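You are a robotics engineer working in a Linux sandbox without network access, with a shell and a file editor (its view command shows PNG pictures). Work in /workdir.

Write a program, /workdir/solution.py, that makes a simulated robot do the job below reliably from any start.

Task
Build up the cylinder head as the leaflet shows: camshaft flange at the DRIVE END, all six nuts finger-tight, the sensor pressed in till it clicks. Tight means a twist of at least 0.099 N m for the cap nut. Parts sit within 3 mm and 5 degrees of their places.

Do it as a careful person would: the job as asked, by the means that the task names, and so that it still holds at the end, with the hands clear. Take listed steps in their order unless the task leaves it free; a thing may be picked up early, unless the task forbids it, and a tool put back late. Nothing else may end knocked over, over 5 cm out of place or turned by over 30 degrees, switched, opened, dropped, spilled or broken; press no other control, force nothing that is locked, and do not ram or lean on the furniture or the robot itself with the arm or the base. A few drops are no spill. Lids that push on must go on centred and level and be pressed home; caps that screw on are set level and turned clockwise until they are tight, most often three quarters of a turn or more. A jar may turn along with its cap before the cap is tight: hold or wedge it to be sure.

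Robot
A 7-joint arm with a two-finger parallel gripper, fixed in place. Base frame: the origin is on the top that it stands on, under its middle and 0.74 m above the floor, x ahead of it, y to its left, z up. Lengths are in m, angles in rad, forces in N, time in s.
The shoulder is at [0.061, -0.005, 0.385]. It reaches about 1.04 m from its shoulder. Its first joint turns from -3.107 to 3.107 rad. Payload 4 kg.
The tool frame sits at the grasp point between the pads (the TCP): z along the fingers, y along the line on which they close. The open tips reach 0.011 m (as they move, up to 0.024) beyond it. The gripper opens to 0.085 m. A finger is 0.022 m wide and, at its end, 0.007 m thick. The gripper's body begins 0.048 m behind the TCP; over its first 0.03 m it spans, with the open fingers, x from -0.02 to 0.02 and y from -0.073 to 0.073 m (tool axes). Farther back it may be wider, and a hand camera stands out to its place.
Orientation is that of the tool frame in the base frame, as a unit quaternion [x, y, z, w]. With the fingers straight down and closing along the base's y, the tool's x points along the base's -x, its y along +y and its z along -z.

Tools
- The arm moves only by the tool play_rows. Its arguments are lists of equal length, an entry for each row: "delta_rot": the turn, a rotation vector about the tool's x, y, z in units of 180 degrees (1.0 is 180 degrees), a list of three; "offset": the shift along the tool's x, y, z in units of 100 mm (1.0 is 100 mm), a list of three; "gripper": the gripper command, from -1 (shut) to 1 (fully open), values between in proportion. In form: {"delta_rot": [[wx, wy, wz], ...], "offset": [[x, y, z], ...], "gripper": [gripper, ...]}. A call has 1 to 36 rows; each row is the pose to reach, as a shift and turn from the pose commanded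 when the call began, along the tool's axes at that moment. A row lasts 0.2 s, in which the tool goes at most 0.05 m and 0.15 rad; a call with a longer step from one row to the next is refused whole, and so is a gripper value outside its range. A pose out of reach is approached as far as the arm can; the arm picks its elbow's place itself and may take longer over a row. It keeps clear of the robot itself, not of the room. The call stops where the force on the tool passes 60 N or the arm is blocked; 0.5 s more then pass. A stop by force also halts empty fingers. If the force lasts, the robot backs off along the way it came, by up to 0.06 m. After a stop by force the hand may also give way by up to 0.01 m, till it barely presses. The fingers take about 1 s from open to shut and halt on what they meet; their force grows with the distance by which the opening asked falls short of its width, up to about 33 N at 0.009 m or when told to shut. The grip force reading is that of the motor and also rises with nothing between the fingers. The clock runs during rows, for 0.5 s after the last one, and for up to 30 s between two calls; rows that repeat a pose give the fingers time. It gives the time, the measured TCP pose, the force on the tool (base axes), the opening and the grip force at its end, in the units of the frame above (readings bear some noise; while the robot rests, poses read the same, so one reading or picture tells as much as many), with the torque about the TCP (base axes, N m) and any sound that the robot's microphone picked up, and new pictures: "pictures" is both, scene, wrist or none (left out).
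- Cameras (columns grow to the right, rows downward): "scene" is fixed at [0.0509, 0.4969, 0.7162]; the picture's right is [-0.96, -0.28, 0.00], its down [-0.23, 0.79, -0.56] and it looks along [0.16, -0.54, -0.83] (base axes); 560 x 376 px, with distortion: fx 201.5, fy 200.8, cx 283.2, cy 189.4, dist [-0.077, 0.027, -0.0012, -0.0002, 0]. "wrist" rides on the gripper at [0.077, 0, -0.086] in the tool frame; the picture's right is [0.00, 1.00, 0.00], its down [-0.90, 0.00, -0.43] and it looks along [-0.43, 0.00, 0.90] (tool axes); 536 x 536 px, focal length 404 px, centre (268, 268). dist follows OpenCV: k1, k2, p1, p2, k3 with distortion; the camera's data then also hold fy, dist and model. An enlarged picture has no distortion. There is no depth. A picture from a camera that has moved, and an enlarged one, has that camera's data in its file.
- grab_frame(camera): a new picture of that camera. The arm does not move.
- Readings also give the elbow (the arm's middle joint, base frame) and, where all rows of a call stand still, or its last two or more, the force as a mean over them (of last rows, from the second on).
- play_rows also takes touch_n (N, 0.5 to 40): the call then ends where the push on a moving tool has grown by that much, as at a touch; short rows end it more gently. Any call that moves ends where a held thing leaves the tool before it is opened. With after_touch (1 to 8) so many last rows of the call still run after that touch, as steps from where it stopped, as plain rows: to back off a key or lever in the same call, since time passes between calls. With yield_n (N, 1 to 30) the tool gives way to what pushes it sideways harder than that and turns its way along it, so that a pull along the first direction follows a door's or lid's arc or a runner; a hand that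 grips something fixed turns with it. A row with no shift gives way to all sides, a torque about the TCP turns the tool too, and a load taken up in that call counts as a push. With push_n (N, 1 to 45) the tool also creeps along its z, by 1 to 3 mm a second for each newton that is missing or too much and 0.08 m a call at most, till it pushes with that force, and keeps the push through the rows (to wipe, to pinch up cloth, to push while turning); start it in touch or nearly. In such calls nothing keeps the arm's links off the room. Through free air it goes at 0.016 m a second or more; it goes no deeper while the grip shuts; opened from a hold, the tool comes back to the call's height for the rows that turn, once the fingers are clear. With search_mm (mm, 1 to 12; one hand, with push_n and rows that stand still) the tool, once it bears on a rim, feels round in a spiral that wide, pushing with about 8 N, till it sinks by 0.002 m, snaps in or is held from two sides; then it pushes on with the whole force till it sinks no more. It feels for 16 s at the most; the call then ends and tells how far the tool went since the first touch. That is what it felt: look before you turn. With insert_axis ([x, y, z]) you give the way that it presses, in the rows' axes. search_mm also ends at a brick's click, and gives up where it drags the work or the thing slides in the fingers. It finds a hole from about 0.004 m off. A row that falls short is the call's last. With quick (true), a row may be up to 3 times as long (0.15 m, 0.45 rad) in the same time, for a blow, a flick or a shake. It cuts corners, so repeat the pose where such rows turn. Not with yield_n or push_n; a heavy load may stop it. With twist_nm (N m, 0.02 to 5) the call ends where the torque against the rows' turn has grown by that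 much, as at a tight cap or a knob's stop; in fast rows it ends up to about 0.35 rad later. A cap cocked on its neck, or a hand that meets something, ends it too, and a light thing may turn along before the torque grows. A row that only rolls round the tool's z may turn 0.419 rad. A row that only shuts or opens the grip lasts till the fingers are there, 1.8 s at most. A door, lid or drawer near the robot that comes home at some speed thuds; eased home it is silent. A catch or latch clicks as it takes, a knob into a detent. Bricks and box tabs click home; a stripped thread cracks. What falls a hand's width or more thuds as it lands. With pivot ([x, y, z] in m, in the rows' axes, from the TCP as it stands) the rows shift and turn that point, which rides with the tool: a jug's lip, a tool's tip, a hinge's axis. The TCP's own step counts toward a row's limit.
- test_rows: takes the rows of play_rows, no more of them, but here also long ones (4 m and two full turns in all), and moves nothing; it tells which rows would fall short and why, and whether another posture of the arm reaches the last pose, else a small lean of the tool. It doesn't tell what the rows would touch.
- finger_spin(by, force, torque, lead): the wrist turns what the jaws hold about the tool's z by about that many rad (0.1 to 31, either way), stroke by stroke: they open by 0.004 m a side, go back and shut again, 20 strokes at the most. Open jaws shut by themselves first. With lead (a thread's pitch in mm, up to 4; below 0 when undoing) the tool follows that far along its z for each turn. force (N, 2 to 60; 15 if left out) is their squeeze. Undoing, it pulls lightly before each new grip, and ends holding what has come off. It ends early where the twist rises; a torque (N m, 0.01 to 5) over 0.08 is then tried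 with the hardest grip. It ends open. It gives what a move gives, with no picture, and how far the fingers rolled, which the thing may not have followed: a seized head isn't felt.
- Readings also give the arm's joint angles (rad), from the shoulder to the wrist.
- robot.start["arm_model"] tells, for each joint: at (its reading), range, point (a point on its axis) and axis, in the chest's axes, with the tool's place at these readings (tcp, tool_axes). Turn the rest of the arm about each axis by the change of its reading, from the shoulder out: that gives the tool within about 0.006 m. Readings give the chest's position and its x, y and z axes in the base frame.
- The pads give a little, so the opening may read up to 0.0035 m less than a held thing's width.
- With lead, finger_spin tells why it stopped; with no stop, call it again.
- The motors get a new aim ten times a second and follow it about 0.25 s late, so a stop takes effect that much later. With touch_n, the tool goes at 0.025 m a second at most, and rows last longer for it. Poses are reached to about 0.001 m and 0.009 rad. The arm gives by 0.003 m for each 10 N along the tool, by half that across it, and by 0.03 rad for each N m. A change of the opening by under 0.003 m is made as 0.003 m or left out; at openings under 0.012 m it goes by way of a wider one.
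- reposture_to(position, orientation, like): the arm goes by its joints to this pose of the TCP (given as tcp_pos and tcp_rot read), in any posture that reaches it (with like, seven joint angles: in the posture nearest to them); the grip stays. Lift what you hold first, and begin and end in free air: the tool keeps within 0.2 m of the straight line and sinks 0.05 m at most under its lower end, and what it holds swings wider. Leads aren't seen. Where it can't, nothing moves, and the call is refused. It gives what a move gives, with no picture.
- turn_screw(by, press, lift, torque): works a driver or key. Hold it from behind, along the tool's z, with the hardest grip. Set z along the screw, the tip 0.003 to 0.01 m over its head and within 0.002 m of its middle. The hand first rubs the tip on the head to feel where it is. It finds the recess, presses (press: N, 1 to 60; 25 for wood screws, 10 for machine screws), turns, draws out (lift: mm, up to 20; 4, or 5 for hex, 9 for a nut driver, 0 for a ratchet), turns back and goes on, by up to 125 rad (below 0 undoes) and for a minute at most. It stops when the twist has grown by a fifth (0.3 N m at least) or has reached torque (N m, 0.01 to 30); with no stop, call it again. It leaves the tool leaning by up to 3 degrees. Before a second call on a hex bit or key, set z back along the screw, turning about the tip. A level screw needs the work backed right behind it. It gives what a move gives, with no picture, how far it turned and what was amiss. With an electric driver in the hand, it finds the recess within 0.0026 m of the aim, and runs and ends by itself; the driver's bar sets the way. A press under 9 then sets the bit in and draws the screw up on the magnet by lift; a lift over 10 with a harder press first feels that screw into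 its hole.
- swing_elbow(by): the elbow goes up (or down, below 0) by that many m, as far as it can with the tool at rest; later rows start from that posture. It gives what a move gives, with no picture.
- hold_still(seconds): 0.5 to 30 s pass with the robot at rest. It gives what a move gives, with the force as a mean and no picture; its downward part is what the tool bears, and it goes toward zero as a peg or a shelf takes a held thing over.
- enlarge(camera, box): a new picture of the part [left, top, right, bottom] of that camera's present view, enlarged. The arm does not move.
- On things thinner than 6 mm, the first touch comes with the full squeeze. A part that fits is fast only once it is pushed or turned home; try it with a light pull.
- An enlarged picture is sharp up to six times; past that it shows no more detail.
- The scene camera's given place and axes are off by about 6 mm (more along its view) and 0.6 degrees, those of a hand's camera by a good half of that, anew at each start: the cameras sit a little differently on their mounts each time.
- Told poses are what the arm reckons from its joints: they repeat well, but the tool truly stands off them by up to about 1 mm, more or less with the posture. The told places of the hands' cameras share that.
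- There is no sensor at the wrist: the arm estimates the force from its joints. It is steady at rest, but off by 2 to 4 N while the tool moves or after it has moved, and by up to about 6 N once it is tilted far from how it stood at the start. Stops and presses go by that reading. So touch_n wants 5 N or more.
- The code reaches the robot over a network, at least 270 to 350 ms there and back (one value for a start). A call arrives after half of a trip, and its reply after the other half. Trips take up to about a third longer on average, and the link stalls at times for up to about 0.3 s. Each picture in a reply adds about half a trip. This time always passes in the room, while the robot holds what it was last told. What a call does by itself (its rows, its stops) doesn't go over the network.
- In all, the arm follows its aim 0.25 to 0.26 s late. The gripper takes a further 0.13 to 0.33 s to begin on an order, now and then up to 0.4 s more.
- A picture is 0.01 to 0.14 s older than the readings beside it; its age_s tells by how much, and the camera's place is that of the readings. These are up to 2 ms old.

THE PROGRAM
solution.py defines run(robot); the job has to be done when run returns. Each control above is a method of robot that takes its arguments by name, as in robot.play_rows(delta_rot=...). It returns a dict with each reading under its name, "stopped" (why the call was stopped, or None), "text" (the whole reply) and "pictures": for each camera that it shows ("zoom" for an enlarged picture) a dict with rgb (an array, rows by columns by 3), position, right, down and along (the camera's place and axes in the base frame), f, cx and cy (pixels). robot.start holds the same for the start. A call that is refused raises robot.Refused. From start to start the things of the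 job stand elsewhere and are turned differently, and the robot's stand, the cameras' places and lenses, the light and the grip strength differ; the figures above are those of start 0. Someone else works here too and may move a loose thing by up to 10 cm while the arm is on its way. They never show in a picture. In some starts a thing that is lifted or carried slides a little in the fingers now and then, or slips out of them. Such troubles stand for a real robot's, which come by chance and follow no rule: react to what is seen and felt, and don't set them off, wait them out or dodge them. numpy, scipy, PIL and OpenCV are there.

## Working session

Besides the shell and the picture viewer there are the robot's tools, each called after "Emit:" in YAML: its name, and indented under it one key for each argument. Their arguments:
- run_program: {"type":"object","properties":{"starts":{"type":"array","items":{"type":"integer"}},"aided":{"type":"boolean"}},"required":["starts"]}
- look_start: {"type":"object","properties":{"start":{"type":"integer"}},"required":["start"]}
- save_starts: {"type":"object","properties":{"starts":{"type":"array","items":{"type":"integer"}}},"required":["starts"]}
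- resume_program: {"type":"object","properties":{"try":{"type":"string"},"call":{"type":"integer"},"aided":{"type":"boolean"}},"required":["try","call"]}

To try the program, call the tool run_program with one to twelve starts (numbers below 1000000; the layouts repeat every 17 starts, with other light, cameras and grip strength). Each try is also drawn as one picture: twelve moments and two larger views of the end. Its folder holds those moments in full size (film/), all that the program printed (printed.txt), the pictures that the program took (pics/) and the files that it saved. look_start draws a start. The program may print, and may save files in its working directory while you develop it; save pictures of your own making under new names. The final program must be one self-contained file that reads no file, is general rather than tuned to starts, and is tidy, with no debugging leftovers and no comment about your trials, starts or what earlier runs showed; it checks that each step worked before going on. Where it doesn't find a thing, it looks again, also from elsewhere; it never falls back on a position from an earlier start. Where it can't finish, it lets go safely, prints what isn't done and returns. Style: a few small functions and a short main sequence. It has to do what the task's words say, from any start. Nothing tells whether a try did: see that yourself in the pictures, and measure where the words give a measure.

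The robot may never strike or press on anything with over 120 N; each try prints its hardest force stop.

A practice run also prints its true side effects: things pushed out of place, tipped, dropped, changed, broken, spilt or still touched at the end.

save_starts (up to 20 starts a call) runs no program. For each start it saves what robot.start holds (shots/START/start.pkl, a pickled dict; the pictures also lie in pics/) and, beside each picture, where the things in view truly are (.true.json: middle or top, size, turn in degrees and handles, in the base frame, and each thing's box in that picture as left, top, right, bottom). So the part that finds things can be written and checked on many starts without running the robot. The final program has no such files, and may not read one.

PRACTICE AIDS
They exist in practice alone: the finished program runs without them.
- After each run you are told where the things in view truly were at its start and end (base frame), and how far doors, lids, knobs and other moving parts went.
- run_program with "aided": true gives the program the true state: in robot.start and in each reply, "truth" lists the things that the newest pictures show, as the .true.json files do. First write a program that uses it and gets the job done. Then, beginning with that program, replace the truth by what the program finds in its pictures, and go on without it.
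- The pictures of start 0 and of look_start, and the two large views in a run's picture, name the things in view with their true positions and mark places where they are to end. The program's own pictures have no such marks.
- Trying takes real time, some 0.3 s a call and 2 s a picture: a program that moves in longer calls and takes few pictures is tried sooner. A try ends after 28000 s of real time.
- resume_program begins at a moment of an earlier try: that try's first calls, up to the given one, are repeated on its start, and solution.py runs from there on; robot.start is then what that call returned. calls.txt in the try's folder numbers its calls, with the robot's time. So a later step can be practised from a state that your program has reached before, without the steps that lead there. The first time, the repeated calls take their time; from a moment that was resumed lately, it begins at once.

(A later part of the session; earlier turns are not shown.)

```bash
cd /workdir; cat dev/src/00_head.py dev/src/05_shapes.py dev/src/10_view.py dev/src/15_find.py
```

```text
"""Build up the cylinder head: tappets, camshaft, bearing caps, nuts, sensor."""
import itertools
from collections import Counter
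from contextlib import contextmanager, suppress
from dataclasses import dataclass, field, replace

import cv2
import numpy as np
from scipy.optimize import least_squares
from scipy.spatial.transform import Rotation

# The head's frame: x runs from the drive end to the sensor end, z = 0 is the bench.
DECK_Z, SADDLE_Z, STUD_Z = 0.095, 0.131, 0.165
BOLT_HOLES = np.array([[x, y, DECK_Z] for x in (-0.165, -0.094, 0, 0.094, 0.165) for y in (-0.048, 0.048)])
BORES_X = (-0.148, -0.112, -0.076, -0.040, 0.040, 0.076, 0.112, 0.148)
SADDLES_X = (0.0, -0.188, 0.188)
STUD_Y = 0.026
SENSOR_BORE = (0.130, 0.046)
NUT_TIGHT_Z = 0.1593
LEAD = 0.00125 / (2 * np.pi)

UPPER_ARM, FOREARM, HAND_LENGTH = 0.4208, 0.3143, 0.3095
CAMERA_AT, CAMERA_NOSE = np.array([[0.077, 0.0, -0.086], [0.096, 0.0, -0.076]])
CAMERA_PITCH = 0.4445
MAP_PIXEL = 0.0013
ROUGH_DOUBT = np.array([0.003, 0.003, 0.003, 0.05, 0.05, 0.1])
HELD_DOUBT = np.array([0.001, 0.0003, 0.002, 0.01, 0.05, 0.01])
SEATED_DOUBT = np.array([0.0002, 0.0002, 0.003, 0.02, 0.02, 0.05])
HEAD_DOUBT = np.array([0.0007, 0.0007, 0.0007, 0.0002, 0.0002, 0.001])
HOVER = 0.055
ON_END = 3
X, Y, Z = np.eye(3)
RANDOM = np.random.default_rng(0)


class Mishap(Exception):
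    """Something went wrong that another try may mend."""


class Loose(Mishap):
    """A part has to be taken again."""


class Lost(Loose):
    """A part has to be looked for; `thing` is how it was last known."""

    def __init__(self, text, thing):
        super().__init__(text)
        self.thing = thing


class Failed(Exception):
    """A step could not be done."""


# ---------------------------------------------------------------- geometry

def turn(vector):
    return Rotation.from_rotvec(vector).as_matrix()


def turn_vector(rot):
    return Rotation.from_matrix(rot).as_rotvec()


def wrap(angle):
    return (angle + np.pi) % (2 * np.pi) - np.pi


def unit(v):
    return v / np.maximum(np.linalg.norm(v, axis=-1, keepdims=True), 1e-12)


def heading(v):
    return np.arctan2(v[1], v[0])


def angle_between(a, b):
    return np.arccos(np.clip(a @ b, -1, 1))


def shortest_turn(a, b):
    return turn(unit(np.cross(a, b + 1e-9)) * angle_between(a, b))


def level(angle):
    return np.array([np.cos(angle), np.sin(angle), 0.0])


class Pose:
    """A rigid placement; `a @ b` chains two of them and `a(points)` moves points."""

    def __init__(self, pos=(0, 0, 0), rot=np.eye(3)):
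        self.pos, self.rot = np.array(pos, float), np.array(rot, float)

    def __call__(self, points):
        return np.asarray(points) @ self.rot.T + self.pos

    def __matmul__(self, other):
        return Pose(self(other.pos), self.rot @ other.rot)

    def carry(self, items):
        """Move boxes or edges, which are arrays of one point and three vectors each."""
        moved = items @ self.rot.T
        moved[:, 0] += self.pos
        return moved

    def inverse(self):
        return Pose(-self.pos @ self.rot, self.rot.T)

    def shifted(self, shift):
        return Pose(self.pos + shift, self.rot)

    def raised(self, height):
        return self.shifted(Z * height)

    def at_height(self, z):
        return Pose([*self.pos[:2], z], self.rot)

    def nudged(self, step):
        """Shifted by step[:3] and turned by step[3:], both in the outer frame."""
        return Pose(self.pos + step[:3], turn(step[3:]) @ self.rot)


def pointing_down(yaw, lean=0.0):
    """Tool axes with the camera towards `yaw`; a positive lean swings the fingers that way too."""
    return turn(Z * yaw) @ np.diag([1.0, -1.0, -1.0]) @ turn(Y * lean)


def spun(angle):
    return Pose(rot=turn(Z * angle))


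def boxes(*ranges):
    """Boxes (middle and three half edges) from their x, y and z ranges in mm."""
    ranges = np.array(ranges, float).reshape(-1, 3, 2) / 1000
    return np.concatenate([ranges.mean(axis=2)[:, None], np.ptp(ranges, axis=2)[:, None] / 2 * np.eye(3)], axis=1)


def box_gaps(a, b):
    """The gap between the boxes of each pair; below zero where they overlap."""
    sides_a, sides_b = unit(a[:, 1:]), unit(b[:, 1:])
    across = np.cross(sides_a[:, :, None], sides_b[:, None]).reshape(-1, 9, 3)
    axes = np.concatenate([sides_a, sides_b, unit(across + 1e-9)], axis=1)
    spans = np.abs(axes @ np.concatenate([a[:, :1] - b[:, :1], a[:, 1:], b[:, 1:]], axis=1).transpose(0, 2, 1))
    return (spans[..., 0] - spans[..., 1:].sum(axis=2)).max(axis=1)


def clearances(poses, moving, obstacles, far=0.02):
    """The gaps, up to `far`, by pose, moving box and obstacle."""
    placed = np.array([pose.carry(moving) for pose in poses])
    reaches = np.abs(placed[:, :, 1:]).sum(axis=2) + far
    near = np.ones((*placed.shape[:2], len(obstacles)), bool)
    for axis, extents in enumerate(np.abs(obstacles[:, 1:]).sum(axis=1).T):
        near &= np.abs(placed[:, :, :1, axis] - obstacles[:, 0, axis]) < reaches[:, :, axis, None] + extents
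    i, j, k = np.nonzero(near)
    gaps = np.full(near.shape, far)
    gaps[i, j, k] = np.minimum(box_gaps(placed[i, j], obstacles[k]), far)
    return gaps


def hidden(eye, points, obstacles):
    """Which of the points are behind or inside an obstacle, as seen from `eye`."""
    blocked, middle = np.zeros(len(points), bool), points.sum(axis=0) / max(len(points), 1)
    aside = np.linalg.norm(np.cross(obstacles[:, 0] - eye, unit(middle - eye)), axis=1)
    spread = np.linalg.norm(points - middle, axis=1).max(initial=0)
    for box in obstacles[aside < spread + np.linalg.norm(obstacles[:, 1:], axis=(1, 2))]:
        to_cube = np.linalg.inv(box[1:])
        start, way = (eye - box[0]) @ to_cube, (points - eye) @ to_cube + 1e-12
        low, high = (-1 - start) / way, (1 - start) / way
        enters, leaves = np.minimum(low, high).max(axis=1), np.maximum(low, high).min(axis=1)
        blocked |= (enters < np.minimum(leaves, 0.995)) & (leaves > 0)
    return blocked


# ---------------------------------------------------------------- shapes (in mm)

def polygon(sides):
    angles = (np.arange(sides) + 0.5) * 2 * np.pi / sides
    return np.c_[np.cos(angles), np.sin(angles)]


def line(start, way, facings, spacing=0.003):
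    """Samples of an edge: point, direction, and two normals that must both face the camera for it to show."""
    count = int(np.ceil(np.linalg.norm(way) / spacing))
    return [[start + way * (i + 0.5) / count, unit(way), a, b] for i in range(count) for a, b in facings]


def lathe(profile, corners=polygon(24), spacing=0.003):
    """The edges of a solid whose cross-section `corners` is scaled by the (radius, z) profile."""
    grid = np.array([[[r * x, r * y, z] for x, y in corners] for r, z in profile]) / 1000
    around, up = np.roll(grid, -1, axis=1) - grid, np.diff(grid, axis=0)
    faces = unit(np.cross(around[:-1] + around[1:], up))
    edges = []
    for j, i in np.ndindex(faces.shape[:2]):
        face, beside, below = faces[j, i], faces[j, i - 1], faces[j - 1, i]
        if j > 0:
            hollow = below @ up[j, i] > 1e-6
            edges += line(grid[j, i], around[j, i], [(below, face)] if hollow else [(face, face), (-face, below)], spacing)
        if abs(face[2]) < 0.5:
            edges += line(grid[j, i], up[j, i], [(face, face if len(corners) < 8 else -beside), (-face, beside)], spacing / 2)
    return np.array(edges)


def block(half_x, half_y, low, high, spacing=0.003):
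    return lathe([(0, low), (1, low), (1, high), (0, high)], np.sign(polygon(4)) * [half_x, half_y], spacing)


def ring(radius, at, rot=np.eye(3)):
    """A circle on a flat face."""
    return Pose(np.array(at) / 1000, rot).carry(lathe([(radius + 1, 0), (radius, 0), (0, 0)]))


def marks(points, normal, other=None):
    """Points of a surface in the form of edges."""
    return [[np.array(point) / 1000, Z, normal, normal if other is None else other] for point in points]


def band(radius, heights, mirrored=None):
    """Marks round a cylinder's wall; with `mirrored`, they show only where the wall mirrors that side of the room."""
    return np.concatenate([marks([radius * out + z * Z for z in heights], out,
                                 None if mirrored is None else 2 * (out @ mirrored) * out - mirrored)
                           for out in np.pad(polygon(24), ((0, 0), (0, 1)))])


def cap_edges():
    edges = [block(9.7, 35.7, -11, 10.6)]
    edges += [ring(5, (0, y, 11 * side), turn(Y * np.arccos(side))) for y in (-26, 26) for side in (1, -1)]
    edges += [ring(13.6, (10 * side, 0, -11), turn(Y * side * np.pi / 2)) for side in (1, -1)]
    edges += [line(np.array([-0.01, y, -0.011]), X * 0.02, [(-Z, -Z)]) for y in (-0.0136, 0.0136)]
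    edges = np.concatenate(edges)
    return edges[(edges[:, 0, 2] > -0.0111) & (np.hypot(edges[:, 0, 1], edges[:, 0, 2] + 0.011) > 0.0133)]


def patches(z, *groups):
    """Points of a top view with weights for its tones. A group is the weights and some areas (x0, x1, y0, y1)."""
    marks = []
    for weights, areas in groups:
        points = [(x, y, z) for x0, x1, y0, y1 in areas for x in np.arange(x0 + 0.5, x1) for y in np.arange(y0 + 0.5, y1)]
        marks.append(np.c_[np.array(points) / 1000, np.tile(weights / len(points), (len(points), 1))])
    return np.concatenate(marks)


LIGHT, GREEN, WARM, YELLOW = np.eye(4)
BLACK_TONE, BRASS_TONES = 3.8, {0: 0.06, 1: 0.15}
GREEN_RING, STEEL, BLACK = band(8.5, [-13.2]), band(8, [-21, -19, -17, -10, -8.5]), band(9.5, range(0, 21, 4))
BRASS = np.concatenate([band(6.5, (-3, 0, 3)), *[marks(np.c_[5.5 * polygon(6), [6 * up] * 6], up * Z) for up in (1, -1)]])
SHINE = band(15.5, [-11, -8, -5, 5, 8, 11], -X)
ROUND_SHINE = np.array(marks([*itertools.product([0], (-19, -17, 17, 19), (-9, -3, 3, 9)),
                              *itertools.product([-10], (-9, -3, 3, 9), (-17, -15.5, 15.5, 17))], -X))
CAMSHAFT_BANDS = sorted([(1000 * x - 7, 1000 * x + 7, 16) for x in BORES_X] + [
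    (-10.3, 10.3, 13), (177.7, 198.3, 13), (-204, -199.5, 17), (-176.5, -172, 17), (-229.5, -219.5, 20.5)])


def camshaft_paint():
    gaps = [(a[1], b[0]) for a, b in zip(CAMSHAFT_BANDS, CAMSHAFT_BANDS[1:]) if not -200 < a[1] < -190]
    return patches(44, (LIGHT, [(a, b, -6, 6) for a, b, _ in CAMSHAFT_BANDS] + [(-199, -177, -6, 6)]),
                   (-LIGHT, [(a, b, -6, 6) for a, b in gaps]))


def sensor_paint():
    return patches(17, (0.6 * LIGHT, [(-22, -8, -6, 6)]), (GREEN, [(-16, -10, -6, 6)]), (-0.7 * LIGHT, [(-6, 22, -10, 10)]),
                   (-0.3 * LIGHT, [(-30, -25, -9, 9), (-24, -8, 10, 15), (-24, -8, -15, -10)]),
                   (0.4 * LIGHT, [(0, 28, 13, 18), (0, 28, -18, -13), (26, 31, -13, 13)]))


def nut_paint():
    return patches(10, (YELLOW, [(-6, 6, -6, 6)]),
                   (-YELLOW, [(-14, 14, 10, 14), (-14, 14, -14, -10), (10, 14, -10, 10), (-14, -10, -10, 10)]))


def rest_paint():
    def pairs(*xs):
        return [(x - 8, x + 8, y - 5, y + 5) for x in xs for y in (-23, 23)]

    return patches(36, (WARM, pairs(-94, 94)), (-WARM, pairs(-124, -64, 64, 124)))


def leaflet_paint():
    return patches(0, (0.8 * LIGHT, [(-210, 210, 1, 9)]), (-0.8 * LIGHT, [(-210, 210, -16, -8)]),
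                   (0.2 * LIGHT, [(-205, -180, 1, 15), (180, 205, 1, 15)]),
                   (-0.2 * LIGHT, [(-245, -220, 1, 15), (220, 245, 1, 15)]))


def camshaft_edges():
    profile = [(0, -229.5)] + [point for a, b, r in CAMSHAFT_BANDS for point in ((10.5, a), (r, a), (r, b), (10.5, b))]
    edges = lathe(profile, polygon(16), 0.007)
    radii = np.hypot(edges[:, 0, 0], edges[:, 0, 1])
    keep = np.where(np.abs(edges[:, 1, 2]) > 0.5, np.abs(radii - 0.016) > 0.0005, radii > 0.011)
    return edges[keep]


def hand_boxes(width):
    """The hand's bulk in the tool frame at this opening."""
    half, tip = 500 * width, 1000 * tip_reach(width)
    fingers = [((-11, 11), (side * half, side * (half + thick)), (tip - back, tip - front))
               for side in (1, -1) for thick, front, back in ((7.5, 0, 8), (14, 8, 42))]
    links = [((-deep, deep), (side * half, side * (half + 32)), (-48, tip - front))
             for side in (1, -1) for deep, front in ((14, 42), (20, 50))]
    return boxes(*fingers, *links, ((-20, 20), (38, 75), (-100, -35)), ((-20, 20), (-75, -38), (-100, -35)),
                 ((-20, 20), (-38, 38), (-75, -48)), ((-38, 38), (-20, 20), (-170, -75)), ((-32, 32), (-36, 36), (-170, -75)),
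                 ((-55, -33), (-18, 18), (-115, -72)), ((-47, 47), (-47, 47), (-350, -170)),
                 ((0, 85), (-45, 45), (-170, -125)), ((38, 96), (-22, 22), (-125, -76)))


def tip_reach(width):
    """How far the fingertips stand beyond the TCP at this opening."""
    return np.sqrt(0.0571 ** 2 - (width / 2 - 0.0049) ** 2) - 0.0324


def round_solid(radius, low, high):
    """Three crossed boxes that stand for a cylinder."""
    box = boxes(((-radius, radius), (-0.45 * radius, 0.45 * radius), (low, high)))
    return np.concatenate([spun(angle).carry(box) for angle in np.arange(3) * np.pi / 3])


def grips_round(count, width, z=0, start=0.0, cost=0):
    """Grips from all round the z axis; a grip is a closing axis, a width, the point between the pads and a cost."""
    return [(level(start + 2 * np.pi * i / count), width / 1000, Z * z / 1000, cost) for i in range(count)]


def grips_along(axis, width, point=(0, 0, 0), cost=0):
    return [(side * axis, width / 1000, np.array(point) / 1000, cost) for side in (1, -1)]


@dataclass(eq=False)
class Kind:
    """A kind of thing. Its dicts go by the quarter turns that it is tipped from having its z up, or ON_END."""
    name: str
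    edges: np.ndarray
    solid: np.ndarray
    heights: dict                               # of its origin above what it rests on
    yaw_span: float = 0.0                       # of the turns about z that look different
    paint: dict = field(default_factory=dict)   # for things that show patches better than edges
    least_score: float = 0.4                    # from which on the pictures bear it out
    held_score: float = 0.48                    # the same, beyond doubt, between the fingers
    grips: list = ()
    tips: dict = None                           # height of the fingertips above a grip's point
    turns: int = 24                             # ways round in which it goes into its place
    entry: float = 0.016                        # how far above its place it first meets the head
    slack: float = 0.006                        # how far above its place it may be let go
    slant: float = 0.0                          # how far its z dips when it lies on its side

    def resting(self, quarters):
        tipped = X * np.pi / 2 if quarters == ON_END else Y * (quarters * np.pi / 2 + self.slant * (quarters == 1))
        return Pose(Z * self.heights[quarters], turn(tipped))


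TAPPET = Kind(
    "tappet", lathe([(0, -13), (14.5, -13), (15.5, -12), (15.5, -2.5), (15.5, 1.5), (15.5, 12), (14.5, 13), (12, 13), (0, 13)]),
< truncated lines 352-566 >
...(x):
        return head.nudged(np.r_[x[6:9], 0, 0, x[9]])

    def misfit(x):
        for view in views:
            view.correct(x[:6])
        errors = [(view.project(moved(x)(holes)) - pixels).ravel() for view, pixels, holes in matches]
        return np.concatenate(errors + [x[:6] / 0.03, [moved(x).pos[2] / 0.0005]])

    fit = least_squares(misfit, np.zeros(10), x_scale=0.001, loss="soft_l1", f_scale=0.5)
    misfit(fit.x)
    return moved(fit.x), fit.x[:6]


def sensor_end_forward(views, head):
    """Of the head's two possible poses, the one that has the word SENSOR where it belongs."""
    patch = np.stack(np.meshgrid(np.linspace(0.115, 0.145, 40), np.linspace(0.024, 0.028, 5), [DECK_Z]), -1)[:, :, 0]

    def lettering(pose):
        pixels = [(view, view.project(pose(patch))) for view in views]
        values = [view.sample(view.grey, p) for view, p in pixels if view.inside(p).all()]
        return np.median([np.median(np.abs(np.diff(v))) / v.mean() for v in values if v.mean() > 60] or [0])

    return max(head, head @ Pose(rot=turn(Z * np.pi)), key=lettering)


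# ---------------------------------------------------------------- finding things

def facing(edges, eye):
    return edges[(np.einsum("nij,nj->ni", edges[:, 2:], eye - edges[:, 0]) > 0).all(axis=1)]


def visible_edges(view, edges, obstacles):
    edges = facing(edges, view.camera.pos)
    edges = edges[view.inside(view.project(edges[:, 0]))]
    return edges[~hidden(view.camera.pos, edges[:, 0], np.concatenate([view.fingers, obstacles]))]


def edge_normals(view, edges):
    return unit(view.project(edges[:, 0] + 1e-4 * edges[:, 1]) - view.project(edges[:, 0]))[:, ::-1] * [1, -1]


def nearest_edges(view, edges, reach):
    """Look across each edge for its image: the strength and offset (pixels) found, and pixels per metre of motion."""
    points = edges[:, 0]
    pixels, normals = view.project(points), edge_normals(view, edges)
    slopes = np.stack([((view.project(points + 1e-4 * axis) - pixels) * normals).sum(axis=1) for axis in (X, Y, Z)], 1) / 1e-4
    window = max(reach * np.median(np.linalg.norm(slopes, axis=1)), 0.8)
    offsets = np.linspace(-2 * window, 2 * window, 2 * int(max(2 * window, 8)) + 1)
    field = view.sample(view.field, pixels[:, None] + offsets[:, None] * normals[:, None])
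    strengths = np.einsum("nkc,nc->nk", field, doubled(normals)) * np.exp(-0.5 * (offsets / window) ** 2)
    weights = np.exp(12 * (strengths - strengths.max(axis=1, keepdims=True)))
    return strengths.max(axis=1).clip(0), weights @ offsets / weights.sum(axis=1), slopes, window


def fit(thing, views, obstacles, doubt, frame=np.eye(3), start=np.zeros(6), reaches=(1.5, 1, 0.7, 0.5, 0.35, 0.25, 0.25)):
    """Move a thing till its edges lie on those in the pictures. `doubt` is how unsure its pose is, in `frame`."""
    to_base = np.kron(np.eye(2), frame) * doubt
    step, strengths = start / doubt, np.zeros(0)
    for reach in reaches:
        pose = thing.pose.nudged(to_base @ step)
        seen = [(view, visible_edges(view, pose.carry(thing.kind.edges), obstacles)) for view in views]
        normal, pull, strengths = np.eye(6), -step, np.zeros(0)
        for view, edges in seen:
            if len(edges) > 10:
                strength, offset, slopes, window = nearest_edges(view, edges, reach / 1000)
                rows = np.c_[slopes, np.cross(edges[:, 0] - pose.pos, slopes)] @ to_base
                weighted = rows.T * strength ** 2 / (window ** 2 + offset ** 2)
                normal, pull, strengths = normal + weighted @ rows, pull + weighted @ offset, np.r_[strengths, strength]
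        step = step + np.linalg.solve(normal, pull)
    return Thing(thing.kind, thing.pose.nudged(to_base @ step), strengths.sum() / (len(strengths) + 10))


def mean_over(marks, views, obstacles, tone=None, shifts=np.zeros((1, 3))):
    """For each shift, the mean of a tone, or else of the edge strength, over the marks in sight; NaN if too few are."""
    total, count = np.zeros(len(shifts)), 0
    for view in views:
        shown = visible_edges(view, marks, obstacles)
        if len(shown):
            samples = view.sample(view.field if tone is None else view.tones, view.project(shown[:, :1] + shifts))
            weights = doubled(edge_normals(view, shown)) if tone is None else np.tile(tone, (len(shown), 1))
            total, count = total + np.einsum("nkc,nc->k", samples, weights), count + len(shown)
    return total / count if count > 5 else total * np.nan


def likeness(thing, views, obstacles, shifts=np.zeros((1, 3))):
    """For each shift of a fallen thing, how well its edges show, and the tones of its surfaces where they tell."""
    def mean(marks, tone=None, behind=NOTHING):
        return mean_over(thing.pose.carry(marks), views, np.concatenate([obstacles, thing.pose.carry(behind)]), tone, shifts)

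    edges = thing.kind.edges
    lengthwise = np.abs(edges[:, 1, 2]) > 0.5
    if thing.kind is TAPPET:
        contrast = mean(SHINE, LIGHT) - mean(ROUND_SHINE, LIGHT, round_solid(14, -13, 13))
        scores = 0.3 + 0.11 * (mean(edges[~lengthwise]) + contrast)
    elif thing.kind is SENSOR:
        flange = round_solid(11, -7, -3)
        green = mean(GREEN_RING, GREEN, flange) - mean(STEEL, GREEN, flange)
        contrast = mean(STEEL, LIGHT, flange) - mean(BLACK, LIGHT)
        scores = np.cbrt((mean(edges) + 0.5 * mean(edges[lengthwise])).clip(0) * green.clip(0, 2) * contrast.clip(0, 1))
    else:
        scores = mean(edges)
    return np.nan_to_num(scores) * (not overlaps(thing, obstacles))


def swept(thing, views, obstacles):
    """The three level turns of a fallen thing, each with a small level shift, that the pictures bear out best."""
    kind, found = thing.kind, []
    shifts = np.array(list(itertools.product(*[np.arange(-6, 7) * 0.0015] * 2, [0])))
    pivot, span = -0.013 * Z * (kind is SENSOR), np.pi / (2 if kind in (TAPPET, NUT) else 1)
    for yaw in heading(thing.pose.rot[:, 2]) + np.arange(-span, span, np.pi / 24):
        pose = Pose(thing.pose(pivot), turn(Z * yaw) @ kind.resting(1).rot) @ Pose(-pivot)
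        scores = likeness(Thing(kind, pose), views, obstacles, shifts)
        found.append(Thing(kind, pose.shifted(shifts[scores.argmax()]), scores.max()))
    return sorted(found, key=lambda other: -other.score)[:3]


def mosaic(views, area, z, obstacles, feature):
    """The mean of a feature over the views as seen from straight above, and the pose of its first pixel.

    `area` is a flat box, which is raised by z."""
    size = (2 * np.linalg.norm(area[1:3], axis=1) / MAP_PIXEL).astype(int)
    corner = Pose(area[0] - area[1] - area[2] + z * Z, unit(area[1:]).T)
    cells = corner(np.dstack(np.meshgrid(*[np.arange(3, n, 6) for n in size], [0])) * MAP_PIXEL)
    total, count = 0, np.zeros(size[::-1], np.float32)
    for view in views:
        seen = view.inside(view.project(cells))
        seen[seen] = ~hidden(view.camera.pos, cells[seen], np.concatenate([view.fingers, obstacles]))
        seen = cv2.resize(seen.astype(np.float32), size, interpolation=cv2.INTER_NEAREST)
        total, count = total + feature(view.from_above(corner, MAP_PIXEL, size)) * seen[..., None], count + seen
    plain = total.sum(axis=(0, 1)) / (count.sum() + 1)
    return (total + 0.01 * plain) / (count[..., None] + 0.01), corner


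def peaks(image, count):
    """Columns and rows of the highest local maxima."""
    found = np.argwhere((image == cv2.dilate(image, np.ones((7, 7)))) & (image > 0.1 * image.max()))
    return found[np.argsort(-image[tuple(found.T)])[:count], ::-1]


def top_view(kind, quarters, yaw):
    """Groups of marks that all show on a thing from above; a mark is a point and the weights of the features there."""
    if quarters in kind.paint:
        return [np.c_[spun(yaw)(kind.paint[quarters][:, :3]), kind.paint[quarters][:, 3:]]]
    edges = facing(kind.resting(quarters).carry(kind.edges), 5 * Z)
    edges = edges[np.abs(edges[:, 1, 2]) < 0.9]
    lengthwise = np.abs(edges[:, 1, 0]) > np.abs(edges[:, 1, 1])
    groups = [spun(yaw).carry(edges[which]) for which in (lengthwise, ~lengthwise)]
    return [np.c_[group[:, 0], -doubled(unit(group[:, 1, :2])) / len(group)] for group in groups]


def guesses(kind, quarters, views, area, obstacles, count):
    """Rough places where the looks of a thing, tipped by so many quarter turns, match the pictures best."""
    points = np.vstack(top_view(kind, quarters, 0))[:, :3]
    radius, height = np.linalg.norm(points[:, :2], axis=1).max(), np.median(points[:, 2])
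    image, corner = mosaic(views, area, height, obstacles, tones if quarters in kind.paint else edge_field)
    shrink = 1 + int(radius / 0.1)
    pixel, period = MAP_PIXEL * shrink, 2 * np.pi if quarters == 1 else kind.yaw_span
    image, half = cv2.blur(image, (shrink, shrink))[::shrink, ::shrink], int(radius / pixel) + 3
    best, yaws = np.zeros((2, *image.shape[:2]), np.float32)
    image = cv2.copyMakeBorder(image, half, half, half, half, cv2.BORDER_REPLICATE)

    def matched(marks):
        columns, rows = np.round(marks[:, :2] / pixel + half).astype(int).T
        template = np.zeros((2 * half + 1, 2 * half + 1, image.shape[2]), np.float32)
        np.add.at(template, (rows, columns), marks[:, 3:])
        return cv2.matchTemplate(image, cv2.GaussianBlur(template, (0, 0), 0.6), cv2.TM_CCORR).clip(0)

    for yaw in np.linspace(-period / 2, period / 2, int(period * radius / pixel / 2.5) + 1, endpoint=False):
        match = np.prod([matched(marks) for marks in top_view(kind, quarters, yaw)], axis=0)
        yaws[match > best], best = yaw, np.maximum(best, match)
    return [Thing(kind, corner @ Pose([x * pixel, y * pixel, -height]) @ spun(yaws[y, x]) @ kind.resting(quarters), best[y, x])
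            for x, y in peaks(best, count)]


def likeliest(things):
    return max(things, key=lambda thing: thing.score)


def solids(things):
    return np.concatenate([thing.solid for thing in things] + [NOTHING])


def overlaps(thing, obstacles):
    return clearances([thing.pose], thing.kind.solid, obstacles).min(initial=0) < (-0.01 if thing.kind is SENSOR else -0.006)


def best_fit(thing, views, obstacles, spread=0.004):
    """The best of several fits, begun up to `spread` away from the thing's pose."""
    views = [view for view in views if view.inside(view.project(thing.pose.pos))]
    starts = [np.zeros(3)] + [side * spread * axis for axis in (X, Y, Z) for side in (1, -1) if spread]
    best = likeliest(fit(thing, views, obstacles, ROUGH_DOUBT, start=np.r_[start, 0, 0, 0],
                         reaches=(3, 2, 1.5, 1, 0.7, 0.5, 0.35, 0.3)) for start in starts)
    if angle_between(best.upward, Z) < (0.015 if best.kind is CAMSHAFT else 0.07):
        best.pose = Pose(best.pose.pos, shortest_turn(best.upward, Z) @ best.pose.rot)
    if best.kind is SENSOR and not mean_over(best.pose.carry(BLACK), views, obstacles, LIGHT)[0] < BLACK_TONE:
        best.score = 0.0
    if best.kind is NUT and not mean_over(best.pose.carry(BRASS), views, obstacles, YELLOW)[0] > BRASS_TONES[best.quarters]:
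        best.score = 0.0
    return best


def tumbled(thing, views, obstacles):
    """The best fit of a thing that may lean any way, from random starts that narrow down."""
    for spread in (1, 1, 0.7, 0.7, 0.4):
        steps = RANDOM.normal(0, spread, (10, 6)) * np.repeat([0.003, 0.25], 3)
        thing = likeliest([thing] + [best_fit(Thing(thing.kind, thing.pose.nudged(step)), views, obstacles, 0) for step in steps])
    return thing


def locate(thing, views, obstacles, spread):
    """The thing as the pictures show it near its supposed pose; one that has fallen over may point any way."""
    kind, views = thing.kind, [view for view in views if view.inside(view.project(thing.pose.pos))]
    if thing.fallen:
        starts = swept(thing, views, obstacles)
        fits = [best_fit(start, views, obstacles, 0) for start in [thing, *starts]]
        if kind in (TAPPET, SENSOR):
            fits = starts + [replace(one, score=likeness(one, views, obstacles)[0]) for one in fits]
        if kind is TAPPET:
            standing = Thing(TAPPET, Pose(starts[0].pose.pos - 0.0025 * Z))
            standing = likeliest(best_fit(one, views, obstacles) for one in (standing, standing.flipped()))
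            fits = [standing] if standing.plausible else fits
    else:
        yaws = np.radians((0, 20, -20) if kind is NUT else (0, 90, 180, 270) if thing.quarters == ON_END else (0,))
        fits = [best_fit(Thing(kind, thing.pose.nudged(np.r_[0, 0, 0, Z * yaw])), views, obstacles, spread) for yaw in yaws]
    best = likeliest(fits)
    return tumbled(best, views, obstacles) if kind is CAP and 0.32 < best.score < 0.64 else best


def right_way_round(camshaft, views, obstacles):
    """Of a camshaft and the same one end for end, the one whose ends match the pictures better."""
    fits = [camshaft]
    for spread in (0.011, 0.006, 0.011, 0.006, 0.003):
        fits.append(best_fit(fits[-1].flipped(), views, obstacles, spread))
    ends = replace(CAMSHAFT, edges=CAMSHAFT.edges[np.abs(CAMSHAFT.edges[:, 0, 2]) > 0.165])
    scores = [fit(Thing(ends, one.pose), views, obstacles, ROUGH_DOUBT / 10, reaches=(0.7, 0.5)).score for one in fits[-2:]]
    best = fits[-2:][np.argmax(scores)]
    return replace(best, score=(best.score + max(scores)) / 2)


def disc_shows(tappet, views, obstacles):
    """Whether a standing tappet's top has the darker disc that belongs upward; None if glare hides it."""
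    circles = tappet.pose(np.pad(polygon(24), ((0, 0), (0, 1))) * [[[0.0105]], [[0.0135]]]) + 0.013 * tappet.upward
    verdict = None
    for view in views:
        shown = ~hidden(view.camera.pos, circles[1], np.concatenate([view.fingers, obstacles]))
        if shown.sum() > 11:
            middle, rim = view.sample(view.grey, view.project(circles[:, shown]))
            if np.median(rim - middle) > 18:
                return True
            if np.median(middle) < 195 and np.median(rim - middle) < 8:
                verdict = False
    return verdict


def find(kind, views, area, obstacles, count=1, ways=(0,)):
    """Up to `count` things of a kind that rest on `area`, tipped by any of these numbers of quarter turns."""
    found, best = [], []
    for quarters in ways:
        rough = quarters in kind.paint and kind is not NUT
        free = (guess for guess in guesses(kind, quarters, views, area, obstacles, 40) if rough or not overlaps(guess, obstacles))
        for guess in itertools.islice(free, 3 if rough else count + 3):
            thing = right_way_round(guess, views, obstacles) if kind is CAMSHAFT else locate(guess, views, obstacles, 0.006 * rough)
            found.append((thing.score + 0.15 * (quarters in kind.paint) * guess.score, thing))
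    for _, thing in sorted(found, key=lambda pair: -pair[0]):
        if thing.plausible and not overlaps(thing, np.concatenate([obstacles, solids(best)])):
            best.append(thing)
    return best[:count]
```

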